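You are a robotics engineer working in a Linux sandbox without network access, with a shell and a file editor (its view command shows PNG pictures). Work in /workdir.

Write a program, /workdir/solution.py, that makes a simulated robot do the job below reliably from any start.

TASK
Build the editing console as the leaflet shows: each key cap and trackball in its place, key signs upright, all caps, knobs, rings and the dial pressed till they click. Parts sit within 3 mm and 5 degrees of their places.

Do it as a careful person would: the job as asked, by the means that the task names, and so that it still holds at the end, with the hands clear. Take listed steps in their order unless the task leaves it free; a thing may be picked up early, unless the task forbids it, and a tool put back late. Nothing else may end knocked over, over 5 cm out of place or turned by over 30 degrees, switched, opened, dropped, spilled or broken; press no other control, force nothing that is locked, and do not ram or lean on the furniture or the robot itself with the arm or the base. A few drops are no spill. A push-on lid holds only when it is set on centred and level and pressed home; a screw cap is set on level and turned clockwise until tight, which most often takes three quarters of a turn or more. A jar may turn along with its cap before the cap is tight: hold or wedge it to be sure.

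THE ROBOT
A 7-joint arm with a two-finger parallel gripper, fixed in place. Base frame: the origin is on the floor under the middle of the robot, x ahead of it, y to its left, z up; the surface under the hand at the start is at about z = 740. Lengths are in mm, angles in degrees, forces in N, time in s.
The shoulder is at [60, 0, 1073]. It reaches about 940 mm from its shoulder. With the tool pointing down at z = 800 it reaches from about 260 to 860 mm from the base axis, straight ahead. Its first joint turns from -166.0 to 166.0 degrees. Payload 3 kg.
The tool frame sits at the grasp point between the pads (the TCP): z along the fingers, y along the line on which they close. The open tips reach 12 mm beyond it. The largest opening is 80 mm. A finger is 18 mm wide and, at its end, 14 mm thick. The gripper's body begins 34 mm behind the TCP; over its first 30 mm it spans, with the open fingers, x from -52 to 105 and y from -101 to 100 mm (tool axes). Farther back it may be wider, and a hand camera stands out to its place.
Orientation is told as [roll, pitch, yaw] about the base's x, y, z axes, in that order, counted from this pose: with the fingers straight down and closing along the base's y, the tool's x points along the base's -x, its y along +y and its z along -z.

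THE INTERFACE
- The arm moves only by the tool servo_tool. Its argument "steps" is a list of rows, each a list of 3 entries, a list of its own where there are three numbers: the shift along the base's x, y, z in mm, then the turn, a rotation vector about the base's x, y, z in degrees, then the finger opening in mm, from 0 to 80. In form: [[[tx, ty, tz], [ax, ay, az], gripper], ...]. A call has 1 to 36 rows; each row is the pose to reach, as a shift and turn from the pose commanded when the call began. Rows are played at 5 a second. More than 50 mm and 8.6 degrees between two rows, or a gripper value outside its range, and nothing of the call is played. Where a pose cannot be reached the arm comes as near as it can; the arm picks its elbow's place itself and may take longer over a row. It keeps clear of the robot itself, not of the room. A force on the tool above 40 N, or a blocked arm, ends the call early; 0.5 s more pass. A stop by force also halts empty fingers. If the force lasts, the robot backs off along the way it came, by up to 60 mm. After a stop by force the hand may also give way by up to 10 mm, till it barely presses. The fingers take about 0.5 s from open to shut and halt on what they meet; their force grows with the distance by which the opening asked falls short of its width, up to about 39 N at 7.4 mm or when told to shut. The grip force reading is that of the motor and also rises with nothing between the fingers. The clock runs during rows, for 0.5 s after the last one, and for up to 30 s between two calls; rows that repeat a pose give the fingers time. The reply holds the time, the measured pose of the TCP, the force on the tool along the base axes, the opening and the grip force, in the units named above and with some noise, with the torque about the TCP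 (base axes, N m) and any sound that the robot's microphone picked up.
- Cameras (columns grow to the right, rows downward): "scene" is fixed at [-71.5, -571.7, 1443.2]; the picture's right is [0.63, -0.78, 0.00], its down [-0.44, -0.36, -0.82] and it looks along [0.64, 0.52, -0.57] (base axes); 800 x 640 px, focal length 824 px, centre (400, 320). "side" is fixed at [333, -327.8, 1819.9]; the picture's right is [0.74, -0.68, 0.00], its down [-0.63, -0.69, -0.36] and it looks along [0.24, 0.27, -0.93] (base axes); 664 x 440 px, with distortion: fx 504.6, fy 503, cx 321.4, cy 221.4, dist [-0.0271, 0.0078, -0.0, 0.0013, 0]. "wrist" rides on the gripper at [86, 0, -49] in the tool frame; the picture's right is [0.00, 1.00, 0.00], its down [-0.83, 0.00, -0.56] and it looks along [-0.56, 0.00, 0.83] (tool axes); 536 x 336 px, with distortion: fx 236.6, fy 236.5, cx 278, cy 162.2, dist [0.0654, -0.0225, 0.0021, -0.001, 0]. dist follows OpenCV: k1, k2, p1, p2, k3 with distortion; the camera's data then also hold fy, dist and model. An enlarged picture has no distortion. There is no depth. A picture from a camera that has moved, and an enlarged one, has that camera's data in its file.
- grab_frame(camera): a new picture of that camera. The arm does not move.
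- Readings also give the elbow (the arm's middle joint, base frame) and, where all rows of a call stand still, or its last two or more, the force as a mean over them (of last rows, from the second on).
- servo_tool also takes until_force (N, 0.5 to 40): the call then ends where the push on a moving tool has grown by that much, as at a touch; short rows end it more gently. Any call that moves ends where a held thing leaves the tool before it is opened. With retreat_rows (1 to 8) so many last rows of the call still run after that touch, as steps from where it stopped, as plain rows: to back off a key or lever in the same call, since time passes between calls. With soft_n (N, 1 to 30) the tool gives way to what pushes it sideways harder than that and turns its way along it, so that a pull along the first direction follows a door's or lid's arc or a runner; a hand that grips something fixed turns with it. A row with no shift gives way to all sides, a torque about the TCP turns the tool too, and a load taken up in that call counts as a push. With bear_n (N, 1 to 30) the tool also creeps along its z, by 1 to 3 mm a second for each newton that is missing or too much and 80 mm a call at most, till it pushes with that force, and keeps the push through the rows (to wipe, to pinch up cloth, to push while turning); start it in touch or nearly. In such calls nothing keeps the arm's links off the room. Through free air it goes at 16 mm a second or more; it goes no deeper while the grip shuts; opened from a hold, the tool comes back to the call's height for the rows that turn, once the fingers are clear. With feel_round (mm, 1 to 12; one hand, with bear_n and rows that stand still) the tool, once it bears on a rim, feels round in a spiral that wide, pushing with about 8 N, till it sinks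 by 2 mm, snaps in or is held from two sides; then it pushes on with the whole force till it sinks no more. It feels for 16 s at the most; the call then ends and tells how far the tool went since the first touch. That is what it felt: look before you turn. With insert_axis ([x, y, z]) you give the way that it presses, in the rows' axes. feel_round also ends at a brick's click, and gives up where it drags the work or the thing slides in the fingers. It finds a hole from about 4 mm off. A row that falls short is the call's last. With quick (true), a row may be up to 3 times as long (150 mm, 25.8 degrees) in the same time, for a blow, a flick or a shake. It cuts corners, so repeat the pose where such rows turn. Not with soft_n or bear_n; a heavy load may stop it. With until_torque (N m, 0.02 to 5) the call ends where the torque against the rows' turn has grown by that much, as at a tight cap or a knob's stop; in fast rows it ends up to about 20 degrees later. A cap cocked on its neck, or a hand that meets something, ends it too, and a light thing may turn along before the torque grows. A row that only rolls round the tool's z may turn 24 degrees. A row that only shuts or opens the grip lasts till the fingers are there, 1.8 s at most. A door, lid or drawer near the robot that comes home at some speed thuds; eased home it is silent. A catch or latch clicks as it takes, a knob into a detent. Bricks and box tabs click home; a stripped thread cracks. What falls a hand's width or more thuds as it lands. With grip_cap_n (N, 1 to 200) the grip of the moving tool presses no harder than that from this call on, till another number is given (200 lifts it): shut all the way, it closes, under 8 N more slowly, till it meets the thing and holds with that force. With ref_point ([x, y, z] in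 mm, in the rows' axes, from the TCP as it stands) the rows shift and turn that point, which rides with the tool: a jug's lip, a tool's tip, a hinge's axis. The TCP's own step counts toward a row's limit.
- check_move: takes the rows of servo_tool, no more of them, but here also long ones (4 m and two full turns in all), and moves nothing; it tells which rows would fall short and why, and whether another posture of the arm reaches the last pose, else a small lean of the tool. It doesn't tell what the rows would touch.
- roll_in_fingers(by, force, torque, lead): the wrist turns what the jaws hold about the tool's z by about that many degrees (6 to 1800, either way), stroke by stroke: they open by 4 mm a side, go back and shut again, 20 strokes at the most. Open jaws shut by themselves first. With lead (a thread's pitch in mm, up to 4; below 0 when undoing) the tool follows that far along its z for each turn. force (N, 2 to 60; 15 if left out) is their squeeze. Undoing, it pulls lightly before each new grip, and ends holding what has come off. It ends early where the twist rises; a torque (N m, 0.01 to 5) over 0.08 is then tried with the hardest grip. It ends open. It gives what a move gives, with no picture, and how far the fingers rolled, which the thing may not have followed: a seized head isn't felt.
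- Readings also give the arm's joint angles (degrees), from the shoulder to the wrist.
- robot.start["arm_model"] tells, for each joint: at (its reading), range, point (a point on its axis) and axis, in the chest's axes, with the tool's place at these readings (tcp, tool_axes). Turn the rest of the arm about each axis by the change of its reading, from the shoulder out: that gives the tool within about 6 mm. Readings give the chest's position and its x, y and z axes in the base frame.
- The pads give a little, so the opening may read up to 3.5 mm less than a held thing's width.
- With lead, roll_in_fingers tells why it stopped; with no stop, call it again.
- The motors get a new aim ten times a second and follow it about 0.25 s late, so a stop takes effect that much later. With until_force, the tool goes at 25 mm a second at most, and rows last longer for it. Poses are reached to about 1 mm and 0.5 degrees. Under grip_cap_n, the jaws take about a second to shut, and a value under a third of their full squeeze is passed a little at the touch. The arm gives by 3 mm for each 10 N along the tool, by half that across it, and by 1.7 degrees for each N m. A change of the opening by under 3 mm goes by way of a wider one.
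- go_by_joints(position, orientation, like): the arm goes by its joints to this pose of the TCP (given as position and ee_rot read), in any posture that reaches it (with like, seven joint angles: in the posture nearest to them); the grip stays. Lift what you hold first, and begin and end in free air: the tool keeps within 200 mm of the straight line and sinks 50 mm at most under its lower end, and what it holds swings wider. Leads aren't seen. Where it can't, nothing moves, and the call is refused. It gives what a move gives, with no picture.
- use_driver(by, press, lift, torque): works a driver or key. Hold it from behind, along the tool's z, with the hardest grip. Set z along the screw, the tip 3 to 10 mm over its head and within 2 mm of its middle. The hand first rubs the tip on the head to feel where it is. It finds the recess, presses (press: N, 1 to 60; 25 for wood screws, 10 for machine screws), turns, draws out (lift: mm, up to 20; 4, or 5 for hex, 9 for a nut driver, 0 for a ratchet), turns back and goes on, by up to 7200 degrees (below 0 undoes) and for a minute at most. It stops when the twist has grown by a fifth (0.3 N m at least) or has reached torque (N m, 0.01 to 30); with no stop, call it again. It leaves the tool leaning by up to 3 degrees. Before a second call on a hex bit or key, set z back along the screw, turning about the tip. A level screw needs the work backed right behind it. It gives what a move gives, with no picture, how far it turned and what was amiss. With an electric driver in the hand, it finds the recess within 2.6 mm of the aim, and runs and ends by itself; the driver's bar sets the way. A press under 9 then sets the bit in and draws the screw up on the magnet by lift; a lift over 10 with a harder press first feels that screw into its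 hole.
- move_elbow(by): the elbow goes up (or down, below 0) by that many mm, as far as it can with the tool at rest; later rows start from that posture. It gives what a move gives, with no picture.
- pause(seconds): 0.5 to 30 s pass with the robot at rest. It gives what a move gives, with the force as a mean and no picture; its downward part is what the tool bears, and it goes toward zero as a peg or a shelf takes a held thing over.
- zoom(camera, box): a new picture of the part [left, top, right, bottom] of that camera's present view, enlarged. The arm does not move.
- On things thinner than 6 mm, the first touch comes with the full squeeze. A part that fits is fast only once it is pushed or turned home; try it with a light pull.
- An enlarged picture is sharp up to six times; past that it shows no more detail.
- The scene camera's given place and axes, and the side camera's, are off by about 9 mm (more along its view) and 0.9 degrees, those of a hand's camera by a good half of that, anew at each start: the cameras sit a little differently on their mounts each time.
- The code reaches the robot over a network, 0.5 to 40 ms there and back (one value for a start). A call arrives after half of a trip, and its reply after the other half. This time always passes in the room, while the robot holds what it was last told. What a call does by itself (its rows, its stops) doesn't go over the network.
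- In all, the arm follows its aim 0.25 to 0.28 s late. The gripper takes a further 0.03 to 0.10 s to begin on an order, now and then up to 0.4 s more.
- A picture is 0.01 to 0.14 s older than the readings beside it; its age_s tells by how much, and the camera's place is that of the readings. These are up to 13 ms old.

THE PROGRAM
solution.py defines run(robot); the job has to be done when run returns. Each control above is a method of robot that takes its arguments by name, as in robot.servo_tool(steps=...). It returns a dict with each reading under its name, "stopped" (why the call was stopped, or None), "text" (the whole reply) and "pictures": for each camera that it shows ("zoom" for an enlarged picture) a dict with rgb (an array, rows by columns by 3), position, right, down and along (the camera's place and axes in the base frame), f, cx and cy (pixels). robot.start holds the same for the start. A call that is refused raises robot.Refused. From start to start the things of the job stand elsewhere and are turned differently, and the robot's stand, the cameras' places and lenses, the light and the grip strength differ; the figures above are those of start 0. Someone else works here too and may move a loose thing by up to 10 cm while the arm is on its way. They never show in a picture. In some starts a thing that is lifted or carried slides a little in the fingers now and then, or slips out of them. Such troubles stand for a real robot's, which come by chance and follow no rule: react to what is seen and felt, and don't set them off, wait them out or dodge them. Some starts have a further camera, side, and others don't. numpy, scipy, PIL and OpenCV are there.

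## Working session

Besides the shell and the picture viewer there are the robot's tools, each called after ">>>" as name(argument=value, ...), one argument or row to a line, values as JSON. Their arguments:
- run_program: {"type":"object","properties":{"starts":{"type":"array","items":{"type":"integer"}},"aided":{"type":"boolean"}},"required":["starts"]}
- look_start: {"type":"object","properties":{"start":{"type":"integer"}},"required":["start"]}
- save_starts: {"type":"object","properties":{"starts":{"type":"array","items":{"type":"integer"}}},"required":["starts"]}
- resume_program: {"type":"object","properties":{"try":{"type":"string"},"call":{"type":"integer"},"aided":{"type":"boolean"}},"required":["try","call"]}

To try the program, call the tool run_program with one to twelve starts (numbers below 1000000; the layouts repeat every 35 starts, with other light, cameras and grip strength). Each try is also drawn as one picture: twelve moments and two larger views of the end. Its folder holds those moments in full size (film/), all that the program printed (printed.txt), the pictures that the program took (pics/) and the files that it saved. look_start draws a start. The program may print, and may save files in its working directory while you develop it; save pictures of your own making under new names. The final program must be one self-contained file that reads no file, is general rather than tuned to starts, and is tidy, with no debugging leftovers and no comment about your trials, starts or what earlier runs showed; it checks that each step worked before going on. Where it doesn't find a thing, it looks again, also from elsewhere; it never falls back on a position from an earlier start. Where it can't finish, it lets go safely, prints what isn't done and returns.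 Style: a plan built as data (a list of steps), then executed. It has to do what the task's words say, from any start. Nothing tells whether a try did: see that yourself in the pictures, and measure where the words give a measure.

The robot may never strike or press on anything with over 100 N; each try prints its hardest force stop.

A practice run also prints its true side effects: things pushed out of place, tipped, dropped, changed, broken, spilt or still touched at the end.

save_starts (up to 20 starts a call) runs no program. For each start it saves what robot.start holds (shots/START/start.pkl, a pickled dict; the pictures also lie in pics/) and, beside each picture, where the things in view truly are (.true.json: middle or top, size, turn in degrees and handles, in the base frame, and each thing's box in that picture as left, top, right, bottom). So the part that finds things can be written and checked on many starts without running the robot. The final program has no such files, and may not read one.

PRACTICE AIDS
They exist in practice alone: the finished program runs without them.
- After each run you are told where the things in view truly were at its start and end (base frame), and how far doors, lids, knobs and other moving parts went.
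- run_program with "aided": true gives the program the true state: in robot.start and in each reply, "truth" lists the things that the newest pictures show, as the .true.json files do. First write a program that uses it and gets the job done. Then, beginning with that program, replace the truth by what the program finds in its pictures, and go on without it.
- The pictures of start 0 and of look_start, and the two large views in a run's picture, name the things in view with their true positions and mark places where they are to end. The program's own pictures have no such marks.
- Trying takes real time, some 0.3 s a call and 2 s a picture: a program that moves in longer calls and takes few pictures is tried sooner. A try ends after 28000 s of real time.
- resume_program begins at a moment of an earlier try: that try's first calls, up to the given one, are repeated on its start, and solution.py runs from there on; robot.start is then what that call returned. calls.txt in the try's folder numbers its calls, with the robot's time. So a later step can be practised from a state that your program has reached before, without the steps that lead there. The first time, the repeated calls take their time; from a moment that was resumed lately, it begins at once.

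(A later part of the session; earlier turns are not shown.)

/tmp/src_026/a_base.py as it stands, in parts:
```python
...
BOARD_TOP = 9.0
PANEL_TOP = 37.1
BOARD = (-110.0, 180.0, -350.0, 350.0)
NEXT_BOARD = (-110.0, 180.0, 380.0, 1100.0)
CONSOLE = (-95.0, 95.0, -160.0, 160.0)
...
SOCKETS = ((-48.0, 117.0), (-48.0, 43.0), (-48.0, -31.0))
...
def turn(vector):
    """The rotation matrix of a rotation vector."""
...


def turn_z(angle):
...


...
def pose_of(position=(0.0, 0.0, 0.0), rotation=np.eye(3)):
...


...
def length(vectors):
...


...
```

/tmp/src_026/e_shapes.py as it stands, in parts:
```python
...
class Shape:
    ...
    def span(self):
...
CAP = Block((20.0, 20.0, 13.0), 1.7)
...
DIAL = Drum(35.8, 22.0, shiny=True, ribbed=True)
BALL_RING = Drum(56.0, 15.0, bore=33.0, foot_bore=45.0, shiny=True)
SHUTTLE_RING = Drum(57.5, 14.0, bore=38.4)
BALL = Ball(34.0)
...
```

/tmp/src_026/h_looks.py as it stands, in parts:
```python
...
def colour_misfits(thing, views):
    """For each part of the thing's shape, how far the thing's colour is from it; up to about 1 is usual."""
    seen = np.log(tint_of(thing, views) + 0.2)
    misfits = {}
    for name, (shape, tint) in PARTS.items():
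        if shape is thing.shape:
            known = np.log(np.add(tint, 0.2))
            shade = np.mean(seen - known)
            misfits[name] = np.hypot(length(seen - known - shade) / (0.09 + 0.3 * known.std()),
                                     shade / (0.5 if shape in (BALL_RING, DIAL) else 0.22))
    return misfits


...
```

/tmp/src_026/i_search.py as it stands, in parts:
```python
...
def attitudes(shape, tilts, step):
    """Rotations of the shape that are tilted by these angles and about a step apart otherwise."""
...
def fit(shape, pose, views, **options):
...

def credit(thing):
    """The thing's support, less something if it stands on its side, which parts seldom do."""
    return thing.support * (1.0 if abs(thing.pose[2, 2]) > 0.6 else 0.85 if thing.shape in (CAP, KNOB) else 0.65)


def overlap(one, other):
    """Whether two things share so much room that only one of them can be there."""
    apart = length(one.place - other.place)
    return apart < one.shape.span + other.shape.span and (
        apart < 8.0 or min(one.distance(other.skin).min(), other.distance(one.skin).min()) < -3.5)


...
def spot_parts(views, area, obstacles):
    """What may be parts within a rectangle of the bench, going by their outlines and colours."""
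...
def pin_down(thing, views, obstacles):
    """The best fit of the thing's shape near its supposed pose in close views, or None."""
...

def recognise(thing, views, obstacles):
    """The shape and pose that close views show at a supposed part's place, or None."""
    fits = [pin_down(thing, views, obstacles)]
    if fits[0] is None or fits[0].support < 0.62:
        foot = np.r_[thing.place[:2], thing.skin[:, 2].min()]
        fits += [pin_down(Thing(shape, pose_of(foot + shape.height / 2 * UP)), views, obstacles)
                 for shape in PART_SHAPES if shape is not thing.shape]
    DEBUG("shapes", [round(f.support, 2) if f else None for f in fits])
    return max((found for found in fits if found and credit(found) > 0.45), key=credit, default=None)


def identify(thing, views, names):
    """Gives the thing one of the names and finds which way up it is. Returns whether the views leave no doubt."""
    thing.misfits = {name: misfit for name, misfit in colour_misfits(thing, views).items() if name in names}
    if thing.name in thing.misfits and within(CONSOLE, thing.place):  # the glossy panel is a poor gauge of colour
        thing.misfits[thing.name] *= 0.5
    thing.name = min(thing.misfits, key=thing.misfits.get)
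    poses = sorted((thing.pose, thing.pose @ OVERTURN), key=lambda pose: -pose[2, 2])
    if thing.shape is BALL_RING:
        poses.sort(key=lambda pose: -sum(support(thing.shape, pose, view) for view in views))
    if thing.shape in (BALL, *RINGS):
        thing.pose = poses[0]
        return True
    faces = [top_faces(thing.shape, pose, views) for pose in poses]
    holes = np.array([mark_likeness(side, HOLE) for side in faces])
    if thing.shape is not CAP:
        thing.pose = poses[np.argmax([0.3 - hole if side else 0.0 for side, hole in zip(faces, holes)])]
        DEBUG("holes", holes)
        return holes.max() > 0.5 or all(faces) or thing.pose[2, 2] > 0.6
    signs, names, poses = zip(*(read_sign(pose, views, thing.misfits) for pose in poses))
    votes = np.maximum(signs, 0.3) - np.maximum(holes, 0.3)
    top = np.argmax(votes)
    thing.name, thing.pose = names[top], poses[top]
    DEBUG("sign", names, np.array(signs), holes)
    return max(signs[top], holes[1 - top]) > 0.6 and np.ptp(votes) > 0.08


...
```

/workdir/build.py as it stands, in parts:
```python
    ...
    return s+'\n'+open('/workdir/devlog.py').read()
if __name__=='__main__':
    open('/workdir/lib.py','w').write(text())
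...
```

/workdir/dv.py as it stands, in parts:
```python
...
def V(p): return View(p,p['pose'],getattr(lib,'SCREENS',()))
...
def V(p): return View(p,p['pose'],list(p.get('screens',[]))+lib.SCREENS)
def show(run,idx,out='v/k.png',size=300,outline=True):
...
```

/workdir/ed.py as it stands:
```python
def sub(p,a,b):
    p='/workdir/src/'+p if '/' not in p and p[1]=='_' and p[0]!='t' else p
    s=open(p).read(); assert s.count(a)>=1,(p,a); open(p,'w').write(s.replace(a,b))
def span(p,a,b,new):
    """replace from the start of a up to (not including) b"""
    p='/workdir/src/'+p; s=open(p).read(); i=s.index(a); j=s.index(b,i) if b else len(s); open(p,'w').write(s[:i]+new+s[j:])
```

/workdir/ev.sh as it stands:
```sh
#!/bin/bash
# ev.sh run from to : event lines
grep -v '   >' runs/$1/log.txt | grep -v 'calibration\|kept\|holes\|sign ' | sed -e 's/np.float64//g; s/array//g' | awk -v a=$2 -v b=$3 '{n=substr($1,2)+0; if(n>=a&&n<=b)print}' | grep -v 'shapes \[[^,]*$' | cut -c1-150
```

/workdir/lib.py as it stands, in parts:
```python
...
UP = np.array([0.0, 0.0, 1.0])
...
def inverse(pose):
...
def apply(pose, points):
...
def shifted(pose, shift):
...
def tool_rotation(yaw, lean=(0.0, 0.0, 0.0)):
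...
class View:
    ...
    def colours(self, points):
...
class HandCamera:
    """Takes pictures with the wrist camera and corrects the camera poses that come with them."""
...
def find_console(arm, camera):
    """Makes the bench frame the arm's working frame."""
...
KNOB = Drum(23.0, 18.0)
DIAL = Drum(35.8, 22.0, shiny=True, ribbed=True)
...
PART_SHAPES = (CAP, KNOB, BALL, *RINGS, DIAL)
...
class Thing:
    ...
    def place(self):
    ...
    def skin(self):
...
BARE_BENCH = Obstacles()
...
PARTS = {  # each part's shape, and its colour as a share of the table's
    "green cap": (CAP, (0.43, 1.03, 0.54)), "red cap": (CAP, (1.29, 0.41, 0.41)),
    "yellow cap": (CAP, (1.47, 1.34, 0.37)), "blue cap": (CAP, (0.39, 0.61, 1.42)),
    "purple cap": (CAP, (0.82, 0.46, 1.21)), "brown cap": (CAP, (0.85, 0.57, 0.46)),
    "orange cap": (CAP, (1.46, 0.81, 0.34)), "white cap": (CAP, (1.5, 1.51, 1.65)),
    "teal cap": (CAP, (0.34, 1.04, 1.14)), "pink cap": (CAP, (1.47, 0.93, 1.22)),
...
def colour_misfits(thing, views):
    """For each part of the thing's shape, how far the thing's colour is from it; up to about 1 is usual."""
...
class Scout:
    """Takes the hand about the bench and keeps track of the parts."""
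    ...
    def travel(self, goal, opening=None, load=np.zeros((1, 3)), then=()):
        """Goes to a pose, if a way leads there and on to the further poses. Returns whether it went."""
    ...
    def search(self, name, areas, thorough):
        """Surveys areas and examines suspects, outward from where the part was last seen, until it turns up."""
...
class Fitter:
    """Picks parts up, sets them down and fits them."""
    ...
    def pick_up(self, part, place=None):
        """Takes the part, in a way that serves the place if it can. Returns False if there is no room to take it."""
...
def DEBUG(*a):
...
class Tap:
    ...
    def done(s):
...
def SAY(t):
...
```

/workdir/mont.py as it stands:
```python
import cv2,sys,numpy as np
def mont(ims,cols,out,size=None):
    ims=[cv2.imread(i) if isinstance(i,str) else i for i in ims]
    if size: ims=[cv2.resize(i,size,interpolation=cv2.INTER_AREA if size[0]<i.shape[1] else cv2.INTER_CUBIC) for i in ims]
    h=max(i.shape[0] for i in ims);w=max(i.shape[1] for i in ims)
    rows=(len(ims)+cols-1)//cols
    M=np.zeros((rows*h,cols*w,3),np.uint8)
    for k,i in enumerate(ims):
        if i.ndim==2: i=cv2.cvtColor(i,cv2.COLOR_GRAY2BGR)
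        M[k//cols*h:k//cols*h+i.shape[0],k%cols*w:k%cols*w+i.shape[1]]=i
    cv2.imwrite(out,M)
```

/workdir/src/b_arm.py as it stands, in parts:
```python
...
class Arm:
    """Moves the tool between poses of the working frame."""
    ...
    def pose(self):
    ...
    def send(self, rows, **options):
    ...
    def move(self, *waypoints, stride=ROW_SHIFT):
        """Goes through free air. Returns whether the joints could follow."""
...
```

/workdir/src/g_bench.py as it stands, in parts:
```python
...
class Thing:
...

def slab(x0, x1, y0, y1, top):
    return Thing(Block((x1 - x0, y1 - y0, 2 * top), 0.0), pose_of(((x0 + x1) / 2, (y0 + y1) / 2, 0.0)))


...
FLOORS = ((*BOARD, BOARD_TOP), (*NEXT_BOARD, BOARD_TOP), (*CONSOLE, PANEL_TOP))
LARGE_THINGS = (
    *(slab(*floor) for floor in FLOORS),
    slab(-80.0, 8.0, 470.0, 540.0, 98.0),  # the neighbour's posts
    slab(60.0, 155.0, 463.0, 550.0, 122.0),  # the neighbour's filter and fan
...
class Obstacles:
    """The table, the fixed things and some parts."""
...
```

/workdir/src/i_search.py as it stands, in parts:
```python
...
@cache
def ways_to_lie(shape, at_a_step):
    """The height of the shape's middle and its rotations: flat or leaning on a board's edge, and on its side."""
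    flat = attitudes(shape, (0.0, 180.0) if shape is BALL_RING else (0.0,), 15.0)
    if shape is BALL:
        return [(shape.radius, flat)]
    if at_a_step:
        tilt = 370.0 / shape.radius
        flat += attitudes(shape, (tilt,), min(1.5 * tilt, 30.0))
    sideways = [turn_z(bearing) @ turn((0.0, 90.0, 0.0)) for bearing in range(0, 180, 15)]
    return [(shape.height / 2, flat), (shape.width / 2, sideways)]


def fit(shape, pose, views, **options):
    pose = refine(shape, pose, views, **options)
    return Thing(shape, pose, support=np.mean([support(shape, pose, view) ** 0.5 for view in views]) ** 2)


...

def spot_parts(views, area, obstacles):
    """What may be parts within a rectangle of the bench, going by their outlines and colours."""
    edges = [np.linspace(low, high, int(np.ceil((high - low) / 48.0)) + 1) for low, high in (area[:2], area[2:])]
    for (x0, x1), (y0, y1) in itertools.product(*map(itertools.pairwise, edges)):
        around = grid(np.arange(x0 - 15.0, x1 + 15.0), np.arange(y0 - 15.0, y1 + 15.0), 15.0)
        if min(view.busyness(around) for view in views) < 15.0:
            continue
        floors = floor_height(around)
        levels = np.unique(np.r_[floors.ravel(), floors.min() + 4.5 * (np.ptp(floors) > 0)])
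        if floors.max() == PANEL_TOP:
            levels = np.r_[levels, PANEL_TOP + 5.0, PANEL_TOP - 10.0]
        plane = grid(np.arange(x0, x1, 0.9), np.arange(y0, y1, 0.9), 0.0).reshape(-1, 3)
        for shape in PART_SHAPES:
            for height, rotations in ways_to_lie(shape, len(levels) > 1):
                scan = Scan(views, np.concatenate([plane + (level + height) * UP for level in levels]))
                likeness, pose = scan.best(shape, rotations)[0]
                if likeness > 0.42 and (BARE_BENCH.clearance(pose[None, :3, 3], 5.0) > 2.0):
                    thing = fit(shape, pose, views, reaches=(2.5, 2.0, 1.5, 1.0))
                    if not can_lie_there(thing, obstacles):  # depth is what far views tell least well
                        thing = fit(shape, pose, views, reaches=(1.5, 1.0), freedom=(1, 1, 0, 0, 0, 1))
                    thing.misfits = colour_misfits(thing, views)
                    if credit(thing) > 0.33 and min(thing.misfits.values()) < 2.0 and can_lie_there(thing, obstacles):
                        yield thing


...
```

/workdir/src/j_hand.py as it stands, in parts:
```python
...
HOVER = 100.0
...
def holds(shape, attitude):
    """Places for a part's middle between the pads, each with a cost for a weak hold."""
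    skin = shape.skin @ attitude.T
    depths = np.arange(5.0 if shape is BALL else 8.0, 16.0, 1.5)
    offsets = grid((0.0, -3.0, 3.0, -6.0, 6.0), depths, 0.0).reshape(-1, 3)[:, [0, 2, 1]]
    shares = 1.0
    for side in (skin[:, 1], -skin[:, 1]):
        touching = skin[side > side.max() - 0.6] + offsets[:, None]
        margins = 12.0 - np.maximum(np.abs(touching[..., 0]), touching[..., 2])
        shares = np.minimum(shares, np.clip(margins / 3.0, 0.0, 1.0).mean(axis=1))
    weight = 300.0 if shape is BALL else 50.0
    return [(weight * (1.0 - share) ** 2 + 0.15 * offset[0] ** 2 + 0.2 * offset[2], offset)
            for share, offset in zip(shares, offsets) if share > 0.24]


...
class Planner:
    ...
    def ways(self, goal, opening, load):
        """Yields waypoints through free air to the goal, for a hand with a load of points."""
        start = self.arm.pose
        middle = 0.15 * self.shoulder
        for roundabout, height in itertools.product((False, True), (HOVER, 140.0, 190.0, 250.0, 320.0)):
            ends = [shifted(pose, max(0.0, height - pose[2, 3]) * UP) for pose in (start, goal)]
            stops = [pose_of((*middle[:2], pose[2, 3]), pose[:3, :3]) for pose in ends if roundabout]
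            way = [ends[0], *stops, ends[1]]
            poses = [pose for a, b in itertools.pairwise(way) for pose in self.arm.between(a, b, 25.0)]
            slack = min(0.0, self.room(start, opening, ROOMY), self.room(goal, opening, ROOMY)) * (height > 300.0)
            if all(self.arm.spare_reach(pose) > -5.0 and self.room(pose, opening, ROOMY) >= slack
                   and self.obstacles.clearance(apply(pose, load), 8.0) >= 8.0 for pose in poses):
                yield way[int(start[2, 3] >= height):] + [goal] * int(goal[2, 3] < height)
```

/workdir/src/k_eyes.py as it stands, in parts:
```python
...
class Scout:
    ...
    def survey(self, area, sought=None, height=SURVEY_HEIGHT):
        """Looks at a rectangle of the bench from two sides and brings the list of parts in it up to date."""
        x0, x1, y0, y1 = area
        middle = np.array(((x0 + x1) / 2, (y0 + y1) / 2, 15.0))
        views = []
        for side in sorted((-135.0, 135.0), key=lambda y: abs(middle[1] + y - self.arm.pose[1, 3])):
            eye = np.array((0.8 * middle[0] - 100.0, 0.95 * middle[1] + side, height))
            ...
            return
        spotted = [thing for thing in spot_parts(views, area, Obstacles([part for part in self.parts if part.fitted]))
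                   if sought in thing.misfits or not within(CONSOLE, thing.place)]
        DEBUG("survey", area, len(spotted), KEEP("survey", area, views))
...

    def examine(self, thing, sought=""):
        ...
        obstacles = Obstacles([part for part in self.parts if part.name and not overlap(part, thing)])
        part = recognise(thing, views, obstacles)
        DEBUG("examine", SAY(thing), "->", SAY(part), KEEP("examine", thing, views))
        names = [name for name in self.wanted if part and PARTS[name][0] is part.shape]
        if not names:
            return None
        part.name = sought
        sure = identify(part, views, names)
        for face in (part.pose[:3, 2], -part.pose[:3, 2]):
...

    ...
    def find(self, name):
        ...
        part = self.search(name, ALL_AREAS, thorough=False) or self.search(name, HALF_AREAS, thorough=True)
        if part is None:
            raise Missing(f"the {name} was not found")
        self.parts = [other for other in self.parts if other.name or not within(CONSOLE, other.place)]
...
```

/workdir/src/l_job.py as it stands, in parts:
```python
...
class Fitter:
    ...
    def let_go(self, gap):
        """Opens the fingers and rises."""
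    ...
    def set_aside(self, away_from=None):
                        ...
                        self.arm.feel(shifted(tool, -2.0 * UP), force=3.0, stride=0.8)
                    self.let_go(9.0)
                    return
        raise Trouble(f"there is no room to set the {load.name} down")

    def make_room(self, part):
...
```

View /workdir/v/k.png

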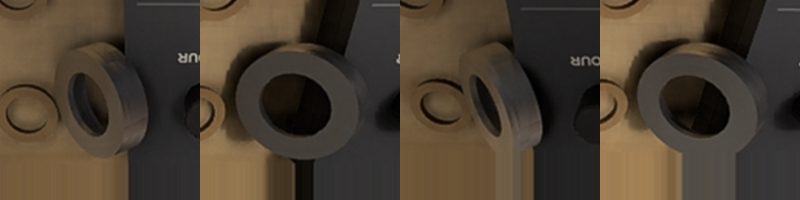

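```bash
cd /workdir && python3 - <<'E'
from ed import *
sub('e_shapes.py','foot_bore=45.0','foot_bore=43.6')
sub('g_bench.py','''def slab(x0''','''class Casing(Block):
    """The console's body, with the wells for the trackballs."""

    def distance(self, points):
        off_centre = np.min([length(points[..., :2] - socket) for socket in SOCKETS], axis=0)
        return np.maximum(super().distance(points), np.minimum(17.6 - off_centre, points[..., 2] - WELL_FLOOR))


def slab(x0''')
sub('g_bench.py','''    *(slab(*floor) for floor in FLOORS),
''','''    slab(*BOARD, BOARD_TOP), slab(*NEXT_BOARD, BOARD_TOP),
    Thing(Casing(2 * np.array((*CONSOLE[1::2], PANEL_TOP)), 0.0), pose_of()),
''')
sub('a_base.py','PANEL_TOP = 37.1\n','PANEL_TOP = 37.1\nWELL_FLOOR = 26.8\n')
span('i_search.py','@cache\ndef ways_to_lie','def fit(','''@cache
def ways_to_lie(shape, at_a_step, propped=False):
    """Heights of the shape's middle with its rotations: flat or on a board's edge, on its side, and propped up."""
    flat = attitudes(shape, (0.0, 180.0) if shape is BALL_RING else (0.0,), 15.0)
    if shape is BALL:
        return [(shape.radius, flat)]
    if at_a_step:
        tilt = 370.0 / shape.radius
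        flat += attitudes(shape, (tilt,), min(1.5 * tilt, 30.0))
    sideways = [turn_z(bearing) @ turn((0.0, 90.0, 0.0)) for bearing in range(0, 180, 15)]
    ways = [(shape.height / 2, flat), (shape.width / 2, sideways)]
    for tilt in range(0, 76, 15) if propped else ():
        height = -(shape.skin @ turn((0.0, tilt, 0.0))[2]).min() + 14.0 * (tilt == 0)
        ways.append((height, attitudes(shape, (tilt,), 22.5 if shape is CAP else 15.0)))
    return ways


''')
sub('i_search.py','''def spot_parts(views, area, obstacles):
    """What may be parts within a rectangle of the bench, going by their outlines and colours."""''','''def spot_parts(views, area, obstacles, lost_shape):
    """What may be parts within a rectangle of the bench, going by outline and colour. A lost one may lie anyhow."""''')
sub('i_search.py','ways_to_lie(shape, len(levels) > 1):','ways_to_lie(shape, len(levels) > 1, shape is lost_shape):')
sub('k_eyes.py','''        spotted = [thing for thing in spot_parts(views, area, Obstacles([part for part in self.parts if part.fitted]))
''','''        obstacles = Obstacles([part for part in self.parts if part.fitted])
        spotted = [thing for thing in spot_parts(views, area, obstacles, sought and PARTS[sought][0])
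''')
sub('j_hand.py','8.0, 16.0, 1.5)','8.0, 20.5, 1.5)')
sub('j_hand.py','if share > 0.24]','if share > 0.05]')
E
python3 build.py; python3 - <<'E'
from dv import *
import time
for run,idx,sh,P in (('028_start65',(170,238),BALL_RING,[52,-173,33]),('028_start67',(28,51),CAP,[-55,42,37])):
    K=pickle.load(open(f'/workdir/runs/{run}/kept.pkl','rb'))
    for i in idx:
        n,k,area,vs=K[i]; views=[V(p) for p in vs]; t0=time.time()
        L=list(spot_parts(views,area,Obstacles(),sh)); print(run,i,len(L),round(time.time()-t0,1))
        for t in L:
            if length(t.place-P)<25: print('  ',SAY(t))
E
```

```text
028_start65 170 5 7.2
   <ball ring? [  52.  -173.5   33.4] tilt 47 yaw -90 s=0.79 c=2.0>
028_start65 238 1 4.5
   <ball ring? [  52.5 -173.2   32.3] tilt 43 yaw -90 s=0.59 c=1.7>
028_start67 28 13 12.2
   <red cap? [-57.9  43.6  40.5] tilt 4 yaw -5 s=0.50 c=1.0>
   <red cap? [-54.4  43.1  37.8] tilt 87 yaw 38 s=0.68 c=0.3>
   <red cap? [-58.3  45.3  45.9] tilt 13 yaw 177 s=0.45 c=0.9>
   <red cap? [-59.2  43.8  46.5] tilt 27 yaw 178 s=0.44 c=0.3>
   <red cap? [-59.6  43.8  49.4] tilt 50 yaw -91 s=0.46 c=0.9>
   <red cap? [-57.2  45.2  38. ] tilt 55 yaw -90 s=0.44 c=0.5>
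   <red cap? [-53.5  41.2  39.6] tilt 80 yaw 84 s=0.67 c=0.4>
   <black ball? [-47.4  44.   42.3] tilt 0 yaw 0 s=0.54 c=0.9>
   <red cap? [-58.3  45.8  45.4] tilt 22 yaw 83 s=0.37 c=1.0>
   <red cap? [-58.4  45.5  46.5] tilt 12 yaw 177 s=0.44 c=1.1>
028_start67 51 12 7.1
   <red cap? [-58.2  43.4  43.1] tilt 23 yaw -86 s=0.35 c=0.1>
   <red cap? [-54.3  42.5  37.7] tilt 86 yaw -56 s=0.67 c=0.3>
   <red cap? [-59.2  44.9  46.6] tilt 5 yaw -4 s=0.36 c=0.5>
   <red cap? [-58.8  43.8  44. ] tilt 22 yaw -89 s=0.36 c=0.1>
   <red cap? [-59.2  41.9  47.6] tilt 26 yaw -88 s=0.33 c=0.1>
   <red cap? [-59.6  42.5  47.4] tilt 46 yaw 169 s=0.47 c=1.0>
   <red cap? [-55.2  46.1  47.2] tilt 77 yaw 82 s=0.46 c=0.2>
   <black ball? [-47.1  43.3  42.6] tilt 0 yaw 0 s=0.44 c=0.5>
   <red cap? [-59.   45.6  45.3] tilt 4 yaw -3 s=0.38 c=1.1>
   <red cap? [-54.9  46.3  46.5] tilt 76 yaw -6 s=0.44 c=0.3>
```

```bash
cd /workdir && cat runs/02[3568]_start*/log.txt | grep "examine <[a-z]* ball" | grep -E "\[ ?-(4|5)[0-9]\.[0-9 ] +(11|4|-3|-2|-11)[0-9]\.[0-9 ] +(4|5)[0-9]\." | cut -c1-140 | head -12; cat runs/02[3568]_start*/log.txt | grep "sees black ball" | awk '{print $(NF-1)}' | sort -n | head -12 | tr '\n' ' '; echo; python3 - <<'E'
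import re,glob,collections,numpy as np
S=collections.defaultdict(list);C=collections.defaultdict(list)
for f in glob.glob('/workdir/runs/02[3568]_start*/log.txt'):
    for l in open(f):
        m=re.search(r'\] is <(\w+ )?(\w+) \[.* s=([\d.]+) c=([\d.]+)',l)
        if m:
            k=m[2] if m[2]=='cap' else (m[1] or '')+m[2]; S[k].append(float(m[3])); C[k].append(float(m[4]))
for k in S: print(k,len(S[k]),np.sort(S[k])[:6],np.median(S[k]),np.sort(C[k])[-4:])
E
```

```text
[387] examine <grey ball [-47.7  41.1  43.8] tilt 0 yaw 0 s=0.75 c=0.4> -> <? [-47.8  41.5  43.5] tilt 0 yaw -0 s=0.82 c=0.0> #93
[452] examine <black ball? [-47.9 -32.7  42.4] tilt 0 yaw -0 s=0.57 c=0.9> -> None #111
[463] examine <black ball? [-48.1  42.7  42.6] tilt 0 yaw 0 s=0.57 c=0.7> -> None #113
[371] examine <black ball? [-47.7 -32.1  42.4] tilt 0 yaw -0 s=0.55 c=0.8> -> None #87
[375] examine <black ball? [-47.6  43.3  42.2] tilt 0 yaw 0 s=0.59 c=0.4> -> None #88
[350] examine <grey ball [-48.   43.   43.8] tilt 0 yaw 0 s=0.76 c=0.4> -> <? [-48.2  42.4  43.4] tilt 0 yaw 0 s=0.88 c=0.0> #85
[351] examine <grey ball [-48.   43.   43.8] tilt 0 yaw 0 s=0.75 c=0.2> -> <? [-47.4  42.2  43.5] tilt 0 yaw -0 s=0.83 c=0.0> #83
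[512] examine <black ball? [-48.9 114.7  43.4] tilt 0 yaw -0 s=0.41 c=0.8> -> None #119
[516] examine <black ball? [-49.   43.4  43. ] tilt 0 yaw 0 s=0.81 c=0.7> -> <? [-49.2  43.1  43.6] tilt 0 yaw 0 s=0.77 c=0.0> #120
[547] examine <black ball? [-48.5 -32.   42.2] tilt 0 yaw -0 s=0.51 c=1.0> -> None #129
[551] examine <black ball? [-48.9  43.8  42.3] tilt 0 yaw 0 s=0.50 c=1.0> -> None #130
[648] examine <black ball? [-48.2  43.1  42.2] tilt 0 yaw 0 s=0.43 c=0.6> -> None #155
0.48 0.50 0.52 0.52 0.52 0.52 0.53 0.53 0.53 0.54 0.54 0.54 
cap 495 [0.54 0.58 0.58 0.6  0.62 0.64] 0.86 [1.3 1.4 1.4 1.5]
knob 84 [0.63 0.64 0.65 0.68 0.69 0.69] 0.76 [1.1 1.2 1.2 1.4]
ball ring 146 [0.47 0.53 0.58 0.59 0.63 0.64] 0.86 [1.1 1.2 1.3 1.5]
white ball 37 [0.75 0.78 0.81 0.83 0.86 0.87] 0.9 [0.7 0.7 0.8 1. ]
grey ball 40 [0.61 0.63 0.64 0.67 0.67 0.67] 0.73 [0.5 0.5 0.6 0.6]
black ball 65 [0.58 0.61 0.62 0.62 0.63 0.63] 0.75 [0.7 0.8 0.8 0.9]
shuttle ring 35 [0.74 0.75 0.75 0.76 0.77 0.77] 0.82 [0.9 1.  1.1 1.3]
dial 53 [0.48 0.48 0.49 0.51 0.52 0.53] 0.61 [1.  1.1 1.3 1.4]
```

```bash
cd /workdir && python3 - <<'E'
from ed import *
span('i_search.py','def credit(thing):','def overlap(','''def credit(thing):
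    """The thing's support, weighed by how well its shape shows, and less if it is on its side, as parts seldom are."""
    stance = 1.0 if abs(thing.pose[2, 2]) > 0.6 else 0.85 if thing.shape in (CAP, KNOB) else 0.7
    return thing.support * stance * {BALL: 0.9, DIAL: 1.15}.get(thing.shape, 1.0)


''')
sub('i_search.py','fits[0].support < 0.62','fits[0].support < 0.72')
sub('h_looks.py','(0.5 if shape in (BALL_RING, DIAL)','(0.6 if shape in (BALL_RING, DIAL)')
E
python3 build.py; grep "\] is <ball ring.*s=0.[45]" runs/02[3568]_start*/log.txt | cut -c1-130; cat > rg.py <<'E'
from dv import *
import sys,multiprocessing as mp
def job(run):
    cv2.setNumThreads(1)
    K=pickle.load(open(run+'/kept.pkl','rb')); out=[];cnt=0
    old={int(m[2]):m[1] for l in open(run+'/log.txt') if (m:=re.search(r'examine .* -> (.*) #(\d+)',l))}
    for i,(n,k,w,vs) in enumerate(K):
        if k!='examine': continue
        s=re.search(r's=([\d.]+)',old[i])
        if s and float(s[1])>=.72: continue
        cnt+=1
        t=recognise(Thing(PART_SHAPES[w[0]],w[1]),[V(p) for p in vs],BARE_BENCH)
        was=K[i+1][2][0] if i+1<len(K) and K[i+1][1]=='identify' else None
        now=t and PART_SHAPES.index(t.shape)
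        if was!=now: out.append(f'{run[5:]} #{i} was {was} {old[i]} now {now} {SAY(t)}')
    return cnt,out
if __name__=='__main__':
    R=mp.Pool(2).map(job,sorted(glob.glob(sys.argv[1])),1); print(sum(r[0] for r in R)); print('\n'.join(l for r in R for l in r[1]))
E
timeout 560 python3 - <<'E'
import sys; sys.argv=['','runs/02[68]_start*']
exec(open('rg.py').read())
E
```

```text
runs/025_start31/log.txt:[439] is <ball ring [ 125.8 -300.6   16.5] tilt 0 yaw 0 s=0.53 c=0.6> True 2 #100
runs/025_start44/log.txt:[441] is <ball ring [ 142.5 -362.5   13.9] tilt 14 yaw -90 s=0.58 c=0.5> True 2 #108
runs/025_start47/log.txt:[510] is <ball ring [-193.7  -36.3    7.5] tilt 0 yaw -0 s=0.59 c=0.6> True 2 #116
runs/028_start69/log.txt:[928] is <ball ring [-12.5 -59.9  46.1] tilt 0 yaw 0 s=0.47 c=0.3> True 2 #227
115
026_start54 #119 was None None now 5 <? [-164.8 -210.1   12.3] tilt 0 yaw -3 s=0.43 c=0.0>
028_start67 #52 was None None now 0 <? [-54.7  42.5  37. ] tilt 90 yaw -175 s=0.82 c=0.0>
028_start69 #180 was 1 <? [  38.1 -138.8   47.1] tilt 87 yaw -127 s=0.65 c=0.0> now 0 <? [  38.2 -138.8   47.8] tilt 44 yaw -125 s=0.58 c=0.0>
```

```bash
cd /workdir && python3 - <<'E'
from dv import *
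ims=[]
for run,i in (('026_start54',119),('025_start31',100),('025_start47',116),('028_start69',227)):
    show(run,[i],size=175); ims.append(cv2.imread('v/k.png'))
cv2.imwrite('v/k.png',np.hstack(ims))
E
./ev.sh 026_start54 508 548 | cut -c1-140
```

```text
[512] examine <dial? [ 168.  -184.6   19.5] tilt 2 yaw 0 s=0.51 c=0.4> -> <? [ 169.4 -185.    20. ] tilt 0 yaw -1 s=0.63 c=0.0> #115
[512] is <dial [ 169.4 -185.    20. ] tilt 0 yaw -1 s=0.63 c=0.7> True 2 #116
[514] grasp [ 0.   0.  12.5] pitch -6.00 (([-0.05, -6.  ,  0.  ]), (-0.5192802562302188)) 45.00
[516] sees dial [-0.79 -0.15  0.  ] 0.47 0.53 #117
[520] in hand [0.   0.08 0.74] 0.0 s=0.39; [-4.87 -0.39 -3.75] -20.3 s=0.73; SLID #118
[522] aside [-165. -210.    0.] True ((-26.318073791757), 0.0, (0.0)) (([ 22.79, -13.16,   0.  ]), (60.000000011600754))
[525] AGAIN dial
[530] shapes [(0.43), (0.37), (0.28), None, (0.22), (0.27)]
[530] examine <dial [-162.2 -204.9   21.7] tilt 0 yaw 60 s=0.63 c=0.7> -> None #119
[534] survey (-300.0, -115.0, -420.0, -140.0) 4 #120
[538] shapes [(0.52), (0.3), (0.32), (0.29), (0.22), (0.18)]
[538] examine <dial? [-163.5 -207.9   11.3] tilt 4 yaw 1 s=0.48 c=0.6> -> <? [-164.1 -209.    11.1] tilt 0 yaw -1 s=0.52 c=0.0> #121
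[538] is <dial [-164.1 -209.    11.1] tilt 0 yaw -1 s=0.52 c=0.6> True 2 #122
[539] grasp [ 0.  0. 11.] pitch -0.00 (([0., 0., 0.]), (-30.699492065832445)) 45.00
[543] sees dial [-0.28  0.86  0.  ] 0.03 0.41 #123
[547] in hand [ 0.   -0.1   0.77] 0.0 s=0.37; [ -7.83   0.47 -12.04] -22.4 s=0.38;  #124
```

View /workdir/v/k.png

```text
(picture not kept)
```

```bash
cd /workdir && python3 - <<'E'
from ed import *
span('i_search.py','def recognise(','def identify(','''def recognise(thing, views, obstacles, names):
    """Which of the named parts' shapes close views show at a supposed part's place, in its pose; or None."""
    shapes = [shape for shape in PART_SHAPES if any(PARTS[name][0] is shape for name in names)]
    fits = [pin_down(thing, views, obstacles) if thing.shape in shapes else None]
    if fits[0] is None or fits[0].support < 0.72:
        foot = np.r_[thing.place[:2], thing.skin[:, 2].min()]
        fits += [pin_down(Thing(shape, pose_of(foot + shape.height / 2 * UP)), views, obstacles)
                 for shape in shapes if shape is not thing.shape]
    DEBUG("shapes", [round(f.support, 2) if f else None for f in fits])
    return max((found for found in fits if found and credit(found) > 0.43), default=None,
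               key=lambda found: found.support + credit(found) - 0.1 * min(colour_misfits(found, views).values()))


''')
sub('i_search.py','{BALL: 0.9, DIAL: 1.15}','{BALL: 0.86, DIAL: 1.15}')
sub('k_eyes.py','''        part = recognise(thing, views, obstacles)
''','''        part = recognise(thing, views, obstacles, self.wanted)
''')
sub('k_eyes.py','''        names = [name for name in self.wanted if part and PARTS[name][0] is part.shape]
        if not names:
''','''        if part is None:
''')
sub('k_eyes.py','identify(part, views, names)','identify(part, views, self.wanted)')
sub('l_job.py','''                    self.let_go(9.0)
                    return
''','''                    self.let_go(9.0)
                    load.pose = shifted(load.pose, (spot[2] - load.skin[:, 2].min()) * UP)
                    return
''')
sub('j_hand.py','(HOVER, 140.0, 190.0, 250.0, 320.0)','(86.0, 110.0, 150.0, 220.0, 320.0)')
E
sed -i 's/,BARE_BENCH)/,BARE_BENCH,PARTS)/' rg.py; python3 build.py t_drop.py; grep -n "def ways" -A16 src/j_hand.py; grep -n "def withdraw" -A5 src/l_job.py
```

```text
196:    def ways(self, goal, opening, load):
197-        """Yields waypoints through free air to the goal, for a hand with a load of points."""
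198-        start = self.arm.pose
199-        middle = 0.15 * self.shoulder
200-        for roundabout, height in itertools.product((False, True), (86.0, 110.0, 150.0, 220.0, 320.0)):
201-            ends = [shifted(pose, max(0.0, height - pose[2, 3]) * UP) for pose in (start, goal)]
202-            stops = [pose_of((*middle[:2], pose[2, 3]), pose[:3, :3]) for pose in ends if roundabout]
203-            way = [ends[0], *stops, ends[1]]
204-            poses = [pose for a, b in itertools.pairwise(way) for pose in self.arm.between(a, b, 25.0)]
205-            slack = min(0.0, self.room(start, opening, ROOMY), self.room(goal, opening, ROOMY)) * (height > 300.0)
206-            if all(self.arm.spare_reach(pose) > -5.0 and self.room(pose, opening, ROOMY) >= slack
207-                   and self.obstacles.clearance(apply(pose, load), 8.0) >= 8.0 for pose in poses):
208-                yield way[int(start[2, 3] >= height):] + [goal] * int(goal[2, 3] < height)
209-
210-
29:    def withdraw(self):
30-        pose = self.arm.pose
31-        if pose[2, 3] < HOVER:
32-            self.arm.move(backed_off(pose, max(HOVER + 3.0 - pose[2, 3], APPROACH)))
33-
34-    def let_go(self, gap):
```

>>> run_program(
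  starts=[65,67,68,41,58,61],
)

```text
start 65: the program ran to its end; ended at 1195 s after 828 calls; force stops 0; side effects: console ball black on the floor; picture: runs/029_start65/film.png
truly, at the start (base frame, mm): black trackball middle [583.0, -237.0, 766.0], turned 76.0 degrees; grey trackball middle [660.0, -222.0, 766.0], turned 178.0 degrees; white trackball middle [450.0, -230.0, 757.0], turned 161.0 degrees; green key cap middle [737.0, -50.0, 755.0], turned 12.0 degrees; red key cap middle [496.0, 305.0, 752.0], turned 65.0 degrees; yellow key cap middle [781.0, 58.0, 755.0], turned -87.0 degrees; blue key cap middle [651.0, 218.0, 755.0], turned -167.0 degrees; purple key cap middle [723.0, 165.0, 755.0], turned -134.0 degrees; brown key cap middle [749.0, 118.0, 755.0], turned 117.0 degrees; orange key cap middle [800.0, -58.0, 753.0], turned -119.0 degrees; white key cap middle [691.0, 221.0, 755.0], turned -162.0 degrees; teal key cap middle [489.0, 245.0, 750.0], turned 72.0 degrees; pink key cap middle [543.0, 175.0, 755.0], turned 9.0 degrees; silver ball ring middle [622.0, -363.0, 756.0], turned 75.0 degrees; silver ball ring middle [401.0, -332.0, 747.0], turned 48.0 degrees; silver ball ring middle [710.0, -297.0, 756.0], turned -97.0 degrees
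truly, at the end (base frame, mm): black trackball middle [570.0, -1056.0, 17.0], turned 76.0 degrees; grey trackball middle [660.0, -222.0, 766.0], turned 178.0 degrees; white trackball middle [450.0, -230.0, 757.0], turned 161.0 degrees; green key cap middle [686.0, 107.0, 788.0], turned -90.0 degrees; red key cap middle [686.0, 71.0, 788.0], turned -90.0 degrees; yellow key cap middle [686.0, 35.0, 788.0], turned -89.0 degrees; blue key cap middle [686.0, -1.0, 788.0], turned -90.0 degrees; purple key cap middle [686.0, -37.0, 788.0], turned -89.0 degrees; brown key cap middle [644.0, 107.0, 788.0], turned -90.0 degrees; orange key cap middle [644.0, 71.0, 788.0], turned -91.0 degrees; white key cap middle [644.0, 35.0, 788.0], turned -90.0 degrees; teal key cap middle [644.0, -1.0, 788.0], turned -90.0 degrees; pink key cap middle [644.0, -37.0, 788.0], turned -90.0 degrees; silver ball ring middle [622.0, -363.0, 756.0], turned 75.0 degrees; silver ball ring middle [401.0, -332.0, 747.0], turned 48.0 degrees; silver ball ring middle [710.0, -297.0, 756.0], turned -97.0 degrees
Stopped: the black ball was not found. Not fitted: black ball, grey ball, white ball, ball ring, ball ring, ball ring, shuttle ring, dial.
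[125] drop; [220] orange cap has moved; [285] drop; [535] drop AGAIN=4 FELT=1 thud=1 move_elbow=29
real 2181 cpu 330

start 67: the program ran to its end; ended at 1203 s after 803 calls; force stops 0; side effects: none; picture: runs/029_start67/film.png
truly, at the start (base frame, mm): black trackball middle [455.0, -167.0, 757.0], turned 136.0 degrees; grey trackball middle [472.0, -77.0, 757.0], turned -78.0 degrees; white trackball middle [692.0, -251.0, 766.0], turned -131.0 degrees; green key cap middle [485.0, 311.0, 746.0], turned 49.0 degrees; red key cap middle [480.0, -19.0, 746.0], turned -86.0 degrees; yellow key cap middle [878.0, 326.0, 746.0], turned 65.0 degrees; blue key cap middle [487.0, 211.0, 746.0], turned 108.0 degrees; purple key cap middle [824.0, 137.0, 755.0], turned -14.0 degrees; brown key cap middle [806.0, 272.0, 755.0], turned -77.0 degrees; orange key cap middle [489.0, 161.0, 746.0], turned 97.0 degrees; white key cap middle [611.0, 281.0, 755.0], turned -80.0 degrees; teal key cap middle [763.0, 287.0, 755.0], turned 5.0 degrees; pink key cap middle [625.0, 187.0, 755.0], turned -8.0 degrees; silver ball ring middle [594.0, -395.0, 753.0], turned 91.0 degrees; silver ball ring middle [437.0, -344.0, 747.0], turned -8.0 degrees; silver ball ring middle [821.0, -349.0, 756.0], turned 15.0 degrees
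truly, at the end (base frame, mm): black trackball middle [617.0, 88.0, 784.0], turned 155.0 degrees; grey trackball middle [617.0, 14.0, 784.0], turned -66.0 degrees; white trackball middle [618.0, -60.0, 784.0], turned -136.0 degrees; green key cap middle [736.0, 106.0, 787.0], turned -90.0 degrees; red key cap middle [736.0, 71.0, 788.0], turned -90.0 degrees; yellow key cap middle [736.0, 35.0, 788.0], turned -90.0 degrees; blue key cap middle [736.0, -1.0, 788.0], turned -90.0 degrees; purple key cap middle [737.0, -37.0, 788.0], turned -89.0 degrees; brown key cap middle [694.0, 106.0, 788.0], turned -90.0 degrees; orange key cap middle [694.0, 70.0, 788.0], turned -90.0 degrees; white key cap middle [694.0, 34.0, 788.0], turned -89.0 degrees; teal key cap middle [694.0, -2.0, 788.0], turned -90.0 degrees; pink key cap middle [695.0, -38.0, 788.0], turned -89.0 degrees; silver ball ring middle [618.0, -60.0, 785.0], turned 90.0 degrees; silver ball ring middle [617.0, 88.0, 785.0], turned -7.0 degrees; silver ball ring middle [617.0, 14.0, 785.0], turned -1.0 degrees
The console is built.
[68] drop; [152] yellow cap has moved; [196] drop; [257] drop; [324] drop; [374] drop; [459] drop; [510] drop; [570] drop; [624] drop; [688] drop AGAIN=4 FELT=8 move_elbow=11
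real 2278 cpu 287

start 68: the program ran to its end; ended at 1143 s after 822 calls; force stops 0; side effects: console ball grey on the floor; picture: runs/029_start68/film.png
truly, at the start (base frame, mm): black trackball middle [127.0, -731.0, 757.0], turned -52.0 degrees; grey trackball middle [262.0, -464.0, 757.0], turned -70.0 degrees; white trackball middle [209.0, -785.0, 757.0], turned -165.0 degrees; green key cap middle [625.0, -380.0, 755.0], turned -82.0 degrees; red key cap middle [680.0, -502.0, 755.0], turned -78.0 degrees; yellow key cap middle [758.0, -349.0, 755.0], turned 140.0 degrees; blue key cap middle [419.0, -209.0, 746.0], turned -98.0 degrees; purple key cap middle [422.0, -278.0, 746.0], turned -101.0 degrees; brown key cap middle [640.0, -210.0, 755.0], turned 142.0 degrees; orange key cap middle [607.0, -179.0, 755.0], turned -55.0 degrees; white key cap middle [577.0, -341.0, 755.0], turned -81.0 degrees; teal key cap middle [606.0, -540.0, 755.0], turned 169.0 degrees; pink key cap middle [334.0, -346.0, 746.0], turned 115.0 degrees; silver ball ring middle [191.0, -697.0, 756.0], turned 43.0 degrees; silver ball ring middle [258.0, -725.0, 756.0], turned -135.0 degrees; silver ball ring middle [375.0, -774.0, 756.0], turned -19.0 degrees
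truly, at the end (base frame, mm): black trackball middle [494.0, -371.0, 784.0], turned 99.0 degrees; grey trackball middle [596.0, -618.0, 17.0], turned -64.0 degrees; white trackball middle [209.0, -785.0, 757.0], turned -165.0 degrees; green key cap middle [592.0, -443.0, 788.0], turned -135.0 degrees; red key cap middle [566.0, -469.0, 788.0], turned -135.0 degrees; yellow key cap middle [540.0, -494.0, 788.0], turned -134.0 degrees; blue key cap middle [515.0, -520.0, 788.0], turned -135.0 degrees; purple key cap middle [489.0, -545.0, 788.0], turned -135.0 degrees; brown key cap middle [562.0, -414.0, 788.0], turned -135.0 degrees; orange key cap middle [536.0, -439.0, 788.0], turned -135.0 degrees; white key cap middle [511.0, -464.0, 788.0], turned -135.0 degrees; teal key cap middle [485.0, -490.0, 788.0], turned -135.0 degrees; pink key cap middle [460.0, -515.0, 788.0], turned -135.0 degrees; silver ball ring middle [191.0, -698.0, 756.0], turned 43.0 degrees; silver ball ring middle [258.0, -725.0, 756.0], turned -135.0 degrees; silver ball ring middle [376.0, -775.0, 756.0], turned -20.0 degrees
Stopped: the grey ball was not found. Not fitted: grey ball, white ball, ball ring, ball ring, ball ring, shuttle ring, dial.
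[155] drop; [274] drop; [314] drop; [381] drop; [434] drop; [498] drop; [540] drop AGAIN=5 FELT=3 PRESSED HOME=1 'pop=1 thud=2 move_elbow=22
real 2106 cpu 274

start 41: the program ran to its end; ended at 1234 s after 920 calls; force stops 0; side effects: console ball white on the floor; picture: runs/029_start41/film.png
truly, at the start (base frame, mm): black trackball middle [704.0, -336.0, 766.0], turned -88.0 degrees; grey trackball middle [664.0, -274.0, 766.0], turned 180.0 degrees; white trackball middle [562.0, -19.0, 757.0], turned 82.0 degrees; green key cap middle [695.0, 245.0, 755.0], turned -68.0 degrees; red key cap middle [884.0, 103.0, 755.0], turned 139.0 degrees; yellow key cap middle [828.0, 281.0, 755.0], turned 77.0 degrees; blue key cap middle [658.0, 166.0, 755.0], turned 21.0 degrees; purple key cap middle [595.0, 312.0, 751.0], turned 101.0 degrees; brown key cap middle [634.0, 336.0, 750.0], turned 159.0 degrees; orange key cap middle [875.0, -2.0, 755.0], turned 57.0 degrees; white key cap middle [618.0, 254.0, 755.0], turned 92.0 degrees; teal key cap middle [792.0, 240.0, 755.0], turned 37.0 degrees; pink key cap middle [502.0, 317.0, 746.0], turned -62.0 degrees; silver ball ring middle [652.0, -412.0, 747.0], turned 13.0 degrees; silver ball ring middle [470.0, -213.0, 747.0], turned 59.0 degrees; silver ball ring middle [788.0, -361.0, 756.0], turned 102.0 degrees
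truly, at the end (base frame, mm): black trackball middle [668.0, 87.0, 784.0], turned 16.0 degrees; grey trackball middle [667.0, 13.0, 784.0], turned -166.0 degrees; white trackball middle [367.0, 178.0, 17.0], turned 81.0 degrees; green key cap middle [786.0, 105.0, 788.0], turned -91.0 degrees; red key cap middle [786.0, 69.0, 788.0], turned -91.0 degrees; yellow key cap middle [786.0, 33.0, 788.0], turned -90.0 degrees; blue key cap middle [786.0, -3.0, 788.0], turned -90.0 degrees; purple key cap middle [786.0, -39.0, 788.0], turned -90.0 degrees; brown key cap middle [744.0, 105.0, 788.0], turned -90.0 degrees; orange key cap middle [744.0, 69.0, 788.0], turned -90.0 degrees; white key cap middle [744.0, 33.0, 788.0], turned -90.0 degrees; teal key cap middle [744.0, -3.0, 788.0], turned -91.0 degrees; pink key cap middle [744.0, -39.0, 788.0], turned -90.0 degrees; silver ball ring middle [652.0, -412.0, 747.0], turned 13.0 degrees; silver ball ring middle [470.0, -213.0, 747.0], turned 59.0 degrees; silver ball ring middle [788.0, -361.0, 756.0], turned 102.0 degrees
Stopped: the white ball was not found. Not fitted: white ball, ball ring, ball ring, ball ring, shuttle ring, dial.
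[88] drop; [131] drop; [285] brown cap has moved; [450] drop; [575] drop; [617] drop; [658] drop AGAIN=5 thud=1 move_elbow=17
real 2235 cpu 290

start 58: the program ran to its end; ended at 1280 s after 907 calls; force stops 0; side effects: none; picture: runs/029_start58/film.png
truly, at the start (base frame, mm): black trackball middle [432.0, -311.0, 757.0], turned -150.0 degrees; grey trackball middle [737.0, -381.0, 766.0], turned -24.0 degrees; white trackball middle [428.0, -433.0, 757.0], turned -115.0 degrees; green key cap middle [562.0, 235.0, 750.0], turned -147.0 degrees; red key cap middle [453.0, -193.0, 746.0], turned -23.0 degrees; yellow key cap middle [663.0, 149.0, 755.0], turned 10.0 degrees; blue key cap middle [468.0, -5.0, 746.0], turned 47.0 degrees; purple key cap middle [509.0, 229.0, 751.0], turned 93.0 degrees; brown key cap middle [573.0, 68.0, 755.0], turned 3.0 degrees; orange key cap middle [469.0, 38.0, 746.0], turned 75.0 degrees; white key cap middle [585.0, 120.0, 755.0], turned -75.0 degrees; teal key cap middle [743.0, -154.0, 755.0], turned -31.0 degrees; pink key cap middle [672.0, 205.0, 755.0], turned -179.0 degrees; silver ball ring middle [561.0, -467.0, 756.0], turned -176.0 degrees; silver ball ring middle [645.0, -430.0, 756.0], turned -90.0 degrees; silver ball ring middle [750.0, -464.0, 756.0], turned 29.0 degrees
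truly, at the end (base frame, mm): black trackball middle [567.0, -14.0, 784.0], turned 128.0 degrees; grey trackball middle [566.0, -88.0, 784.0], turned -24.0 degrees; white trackball middle [127.0, -157.0, 63.0], turned 113.0 degrees; green key cap middle [686.0, 5.0, 788.0], turned -90.0 degrees; red key cap middle [686.0, -31.0, 788.0], turned -90.0 degrees; yellow key cap middle [686.0, -67.0, 788.0], turned -90.0 degrees; blue key cap middle [686.0, -103.0, 788.0], turned -88.0 degrees; purple key cap middle [686.0, -139.0, 788.0], turned -90.0 degrees; brown key cap middle [644.0, 5.0, 788.0], turned -91.0 degrees; orange key cap middle [644.0, -31.0, 788.0], turned -90.0 degrees; white key cap middle [644.0, -67.0, 788.0], turned -90.0 degrees; teal key cap middle [644.0, -103.0, 788.0], turned -90.0 degrees; pink key cap middle [644.0, -139.0, 788.0], turned -90.0 degrees; silver ball ring middle [561.0, -467.0, 756.0], turned -176.0 degrees; silver ball ring middle [645.0, -430.0, 756.0], turned -90.0 degrees; silver ball ring middle [750.0, -464.0, 756.0], turned 29.0 degrees
Stopped: the white ball was not found. Not fitted: white ball, ball ring, ball ring, ball ring, shuttle ring, dial.
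[110] drop; [176] drop; [214] drop; [288] part slipped out of the fingers; [383] drop; [421] drop; [475] drop; [535] drop; [577] drop; [646] drop AGAIN=7 FELT=2 thud=1 move_elbow=29
real 2364 cpu 279

start 61: the program ran to its end; ended at 1082 s after 831 calls; force stops 0; side effects: console ball white on the floor; picture: runs/029_start61/film.png
truly, at the start (base frame, mm): black trackball middle [750.0, -234.0, 766.0], turned 86.0 degrees; grey trackball middle [871.0, -185.0, 766.0], turned -177.0 degrees; white trackball middle [545.0, -121.0, 757.0], turned -156.0 degrees; green key cap middle [674.0, 299.0, 755.0], turned -137.0 degrees; red key cap middle [867.0, 14.0, 755.0], turned -108.0 degrees; yellow key cap middle [661.0, 163.0, 755.0], turned -155.0 degrees; blue key cap middle [581.0, -63.0, 746.0], turned -158.0 degrees; purple key cap middle [887.0, 76.0, 755.0], turned 157.0 degrees; brown key cap middle [560.0, 155.0, 746.0], turned 11.0 degrees; orange key cap middle [583.0, 237.0, 750.0], turned -111.0 degrees; white key cap middle [526.0, 11.0, 746.0], turned -81.0 degrees; teal key cap middle [661.0, 212.0, 755.0], turned 154.0 degrees; pink key cap middle [539.0, 84.0, 746.0], turned -95.0 degrees; silver ball ring middle [597.0, -373.0, 753.0], turned -64.0 degrees; silver ball ring middle [748.0, -428.0, 747.0], turned -96.0 degrees; silver ball ring middle [852.0, -376.0, 756.0], turned -97.0 degrees
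truly, at the end (base frame, mm): black trackball middle [668.0, 87.0, 784.0], turned 86.0 degrees; grey trackball middle [666.0, 13.0, 784.0], turned -176.0 degrees; green key cap middle [786.0, 105.0, 788.0], turned -90.0 degrees; red key cap middle [786.0, 69.0, 788.0], turned -90.0 degrees; yellow key cap middle [786.0, 33.0, 788.0], turned -90.0 degrees; blue key cap middle [786.0, -3.0, 788.0], turned -91.0 degrees; purple key cap middle [786.0, -39.0, 788.0], turned -90.0 degrees; brown key cap middle [744.0, 105.0, 788.0], turned -90.0 degrees; orange key cap middle [744.0, 69.0, 788.0], turned -89.0 degrees; white key cap middle [744.0, 33.0, 788.0], turned -90.0 degrees; teal key cap middle [744.0, -3.0, 788.0], turned -90.0 degrees; pink key cap middle [744.0, -39.0, 788.0], turned -90.0 degrees; silver ball ring middle [597.0, -373.0, 753.0], turned -64.0 degrees; silver ball ring middle [748.0, -428.0, 747.0], turned -96.0 degrees; silver ball ring middle [853.0, -376.0, 756.0], turned -97.0 degrees; black knob middle [765.0, -150.0, 789.0], turned -24.0 degrees
Stopped: the white ball was not found. Not fitted: white ball, ball ring, ball ring, ball ring, shuttle ring, dial.
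[152] drop; [318] drop; [354] drop; [506] drop; [553] drop AGAIN=5 FELT=3 thud=1 move_elbow=24
real 1950 cpu 220
```

```bash
cd /workdir; cat > t_roll.py <<'E'
def run(robot):
    robot=Tap(robot); arm=Arm(robot); scout=Scout(arm,HandCamera(arm)); f=Fitter(scout)
    try:
        find_console(arm,scout.camera)
        def tr():
            arm.move(shifted(arm.pose,(0,0,330-arm.pose[2,3]))); T={}
            for c in ('scene','wrist'):
                t=robot.grab_frame(camera=c)['truth']; t=t['things'] if isinstance(t,dict) else t
                T|={x['name']:apply(inverse(arm.frame),x['centre']) for x in t}
            return T['white trackball']
        for stride,P in ((8,(-7,-140,86)),(16,(-7,-140,86)),(24,(-7,-140,86)),(8,(-260,-250,86)),(16,(-260,-250,86)),(24,(-260,-250,86)),(34,(-260,-250,86))):
            part=Thing(BALL,pose_of(tr()),name='white ball'); scout.parts=[part]
            f.pick_up(part); a=pose_of(P,tool_rotation(0)); scout.travel(a)
            rows=[[list(arm.frame[:3,1]*stride*(k+1)),[0,0,0],0. if k<3 else 50.] for k in range(5)]
            try: arm.send(rows)
            except Trouble: pass
            arm.opening=50; f.load=None; arm.move(shifted(arm.pose,60*UP)); robot.pause(seconds=8)
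            print(stride,P,'released near y',P[1]+3.3*stride,'->',tr().round())
    finally: robot.done()
E
python3 build.py t_roll.py
```

```text
(no output)
```

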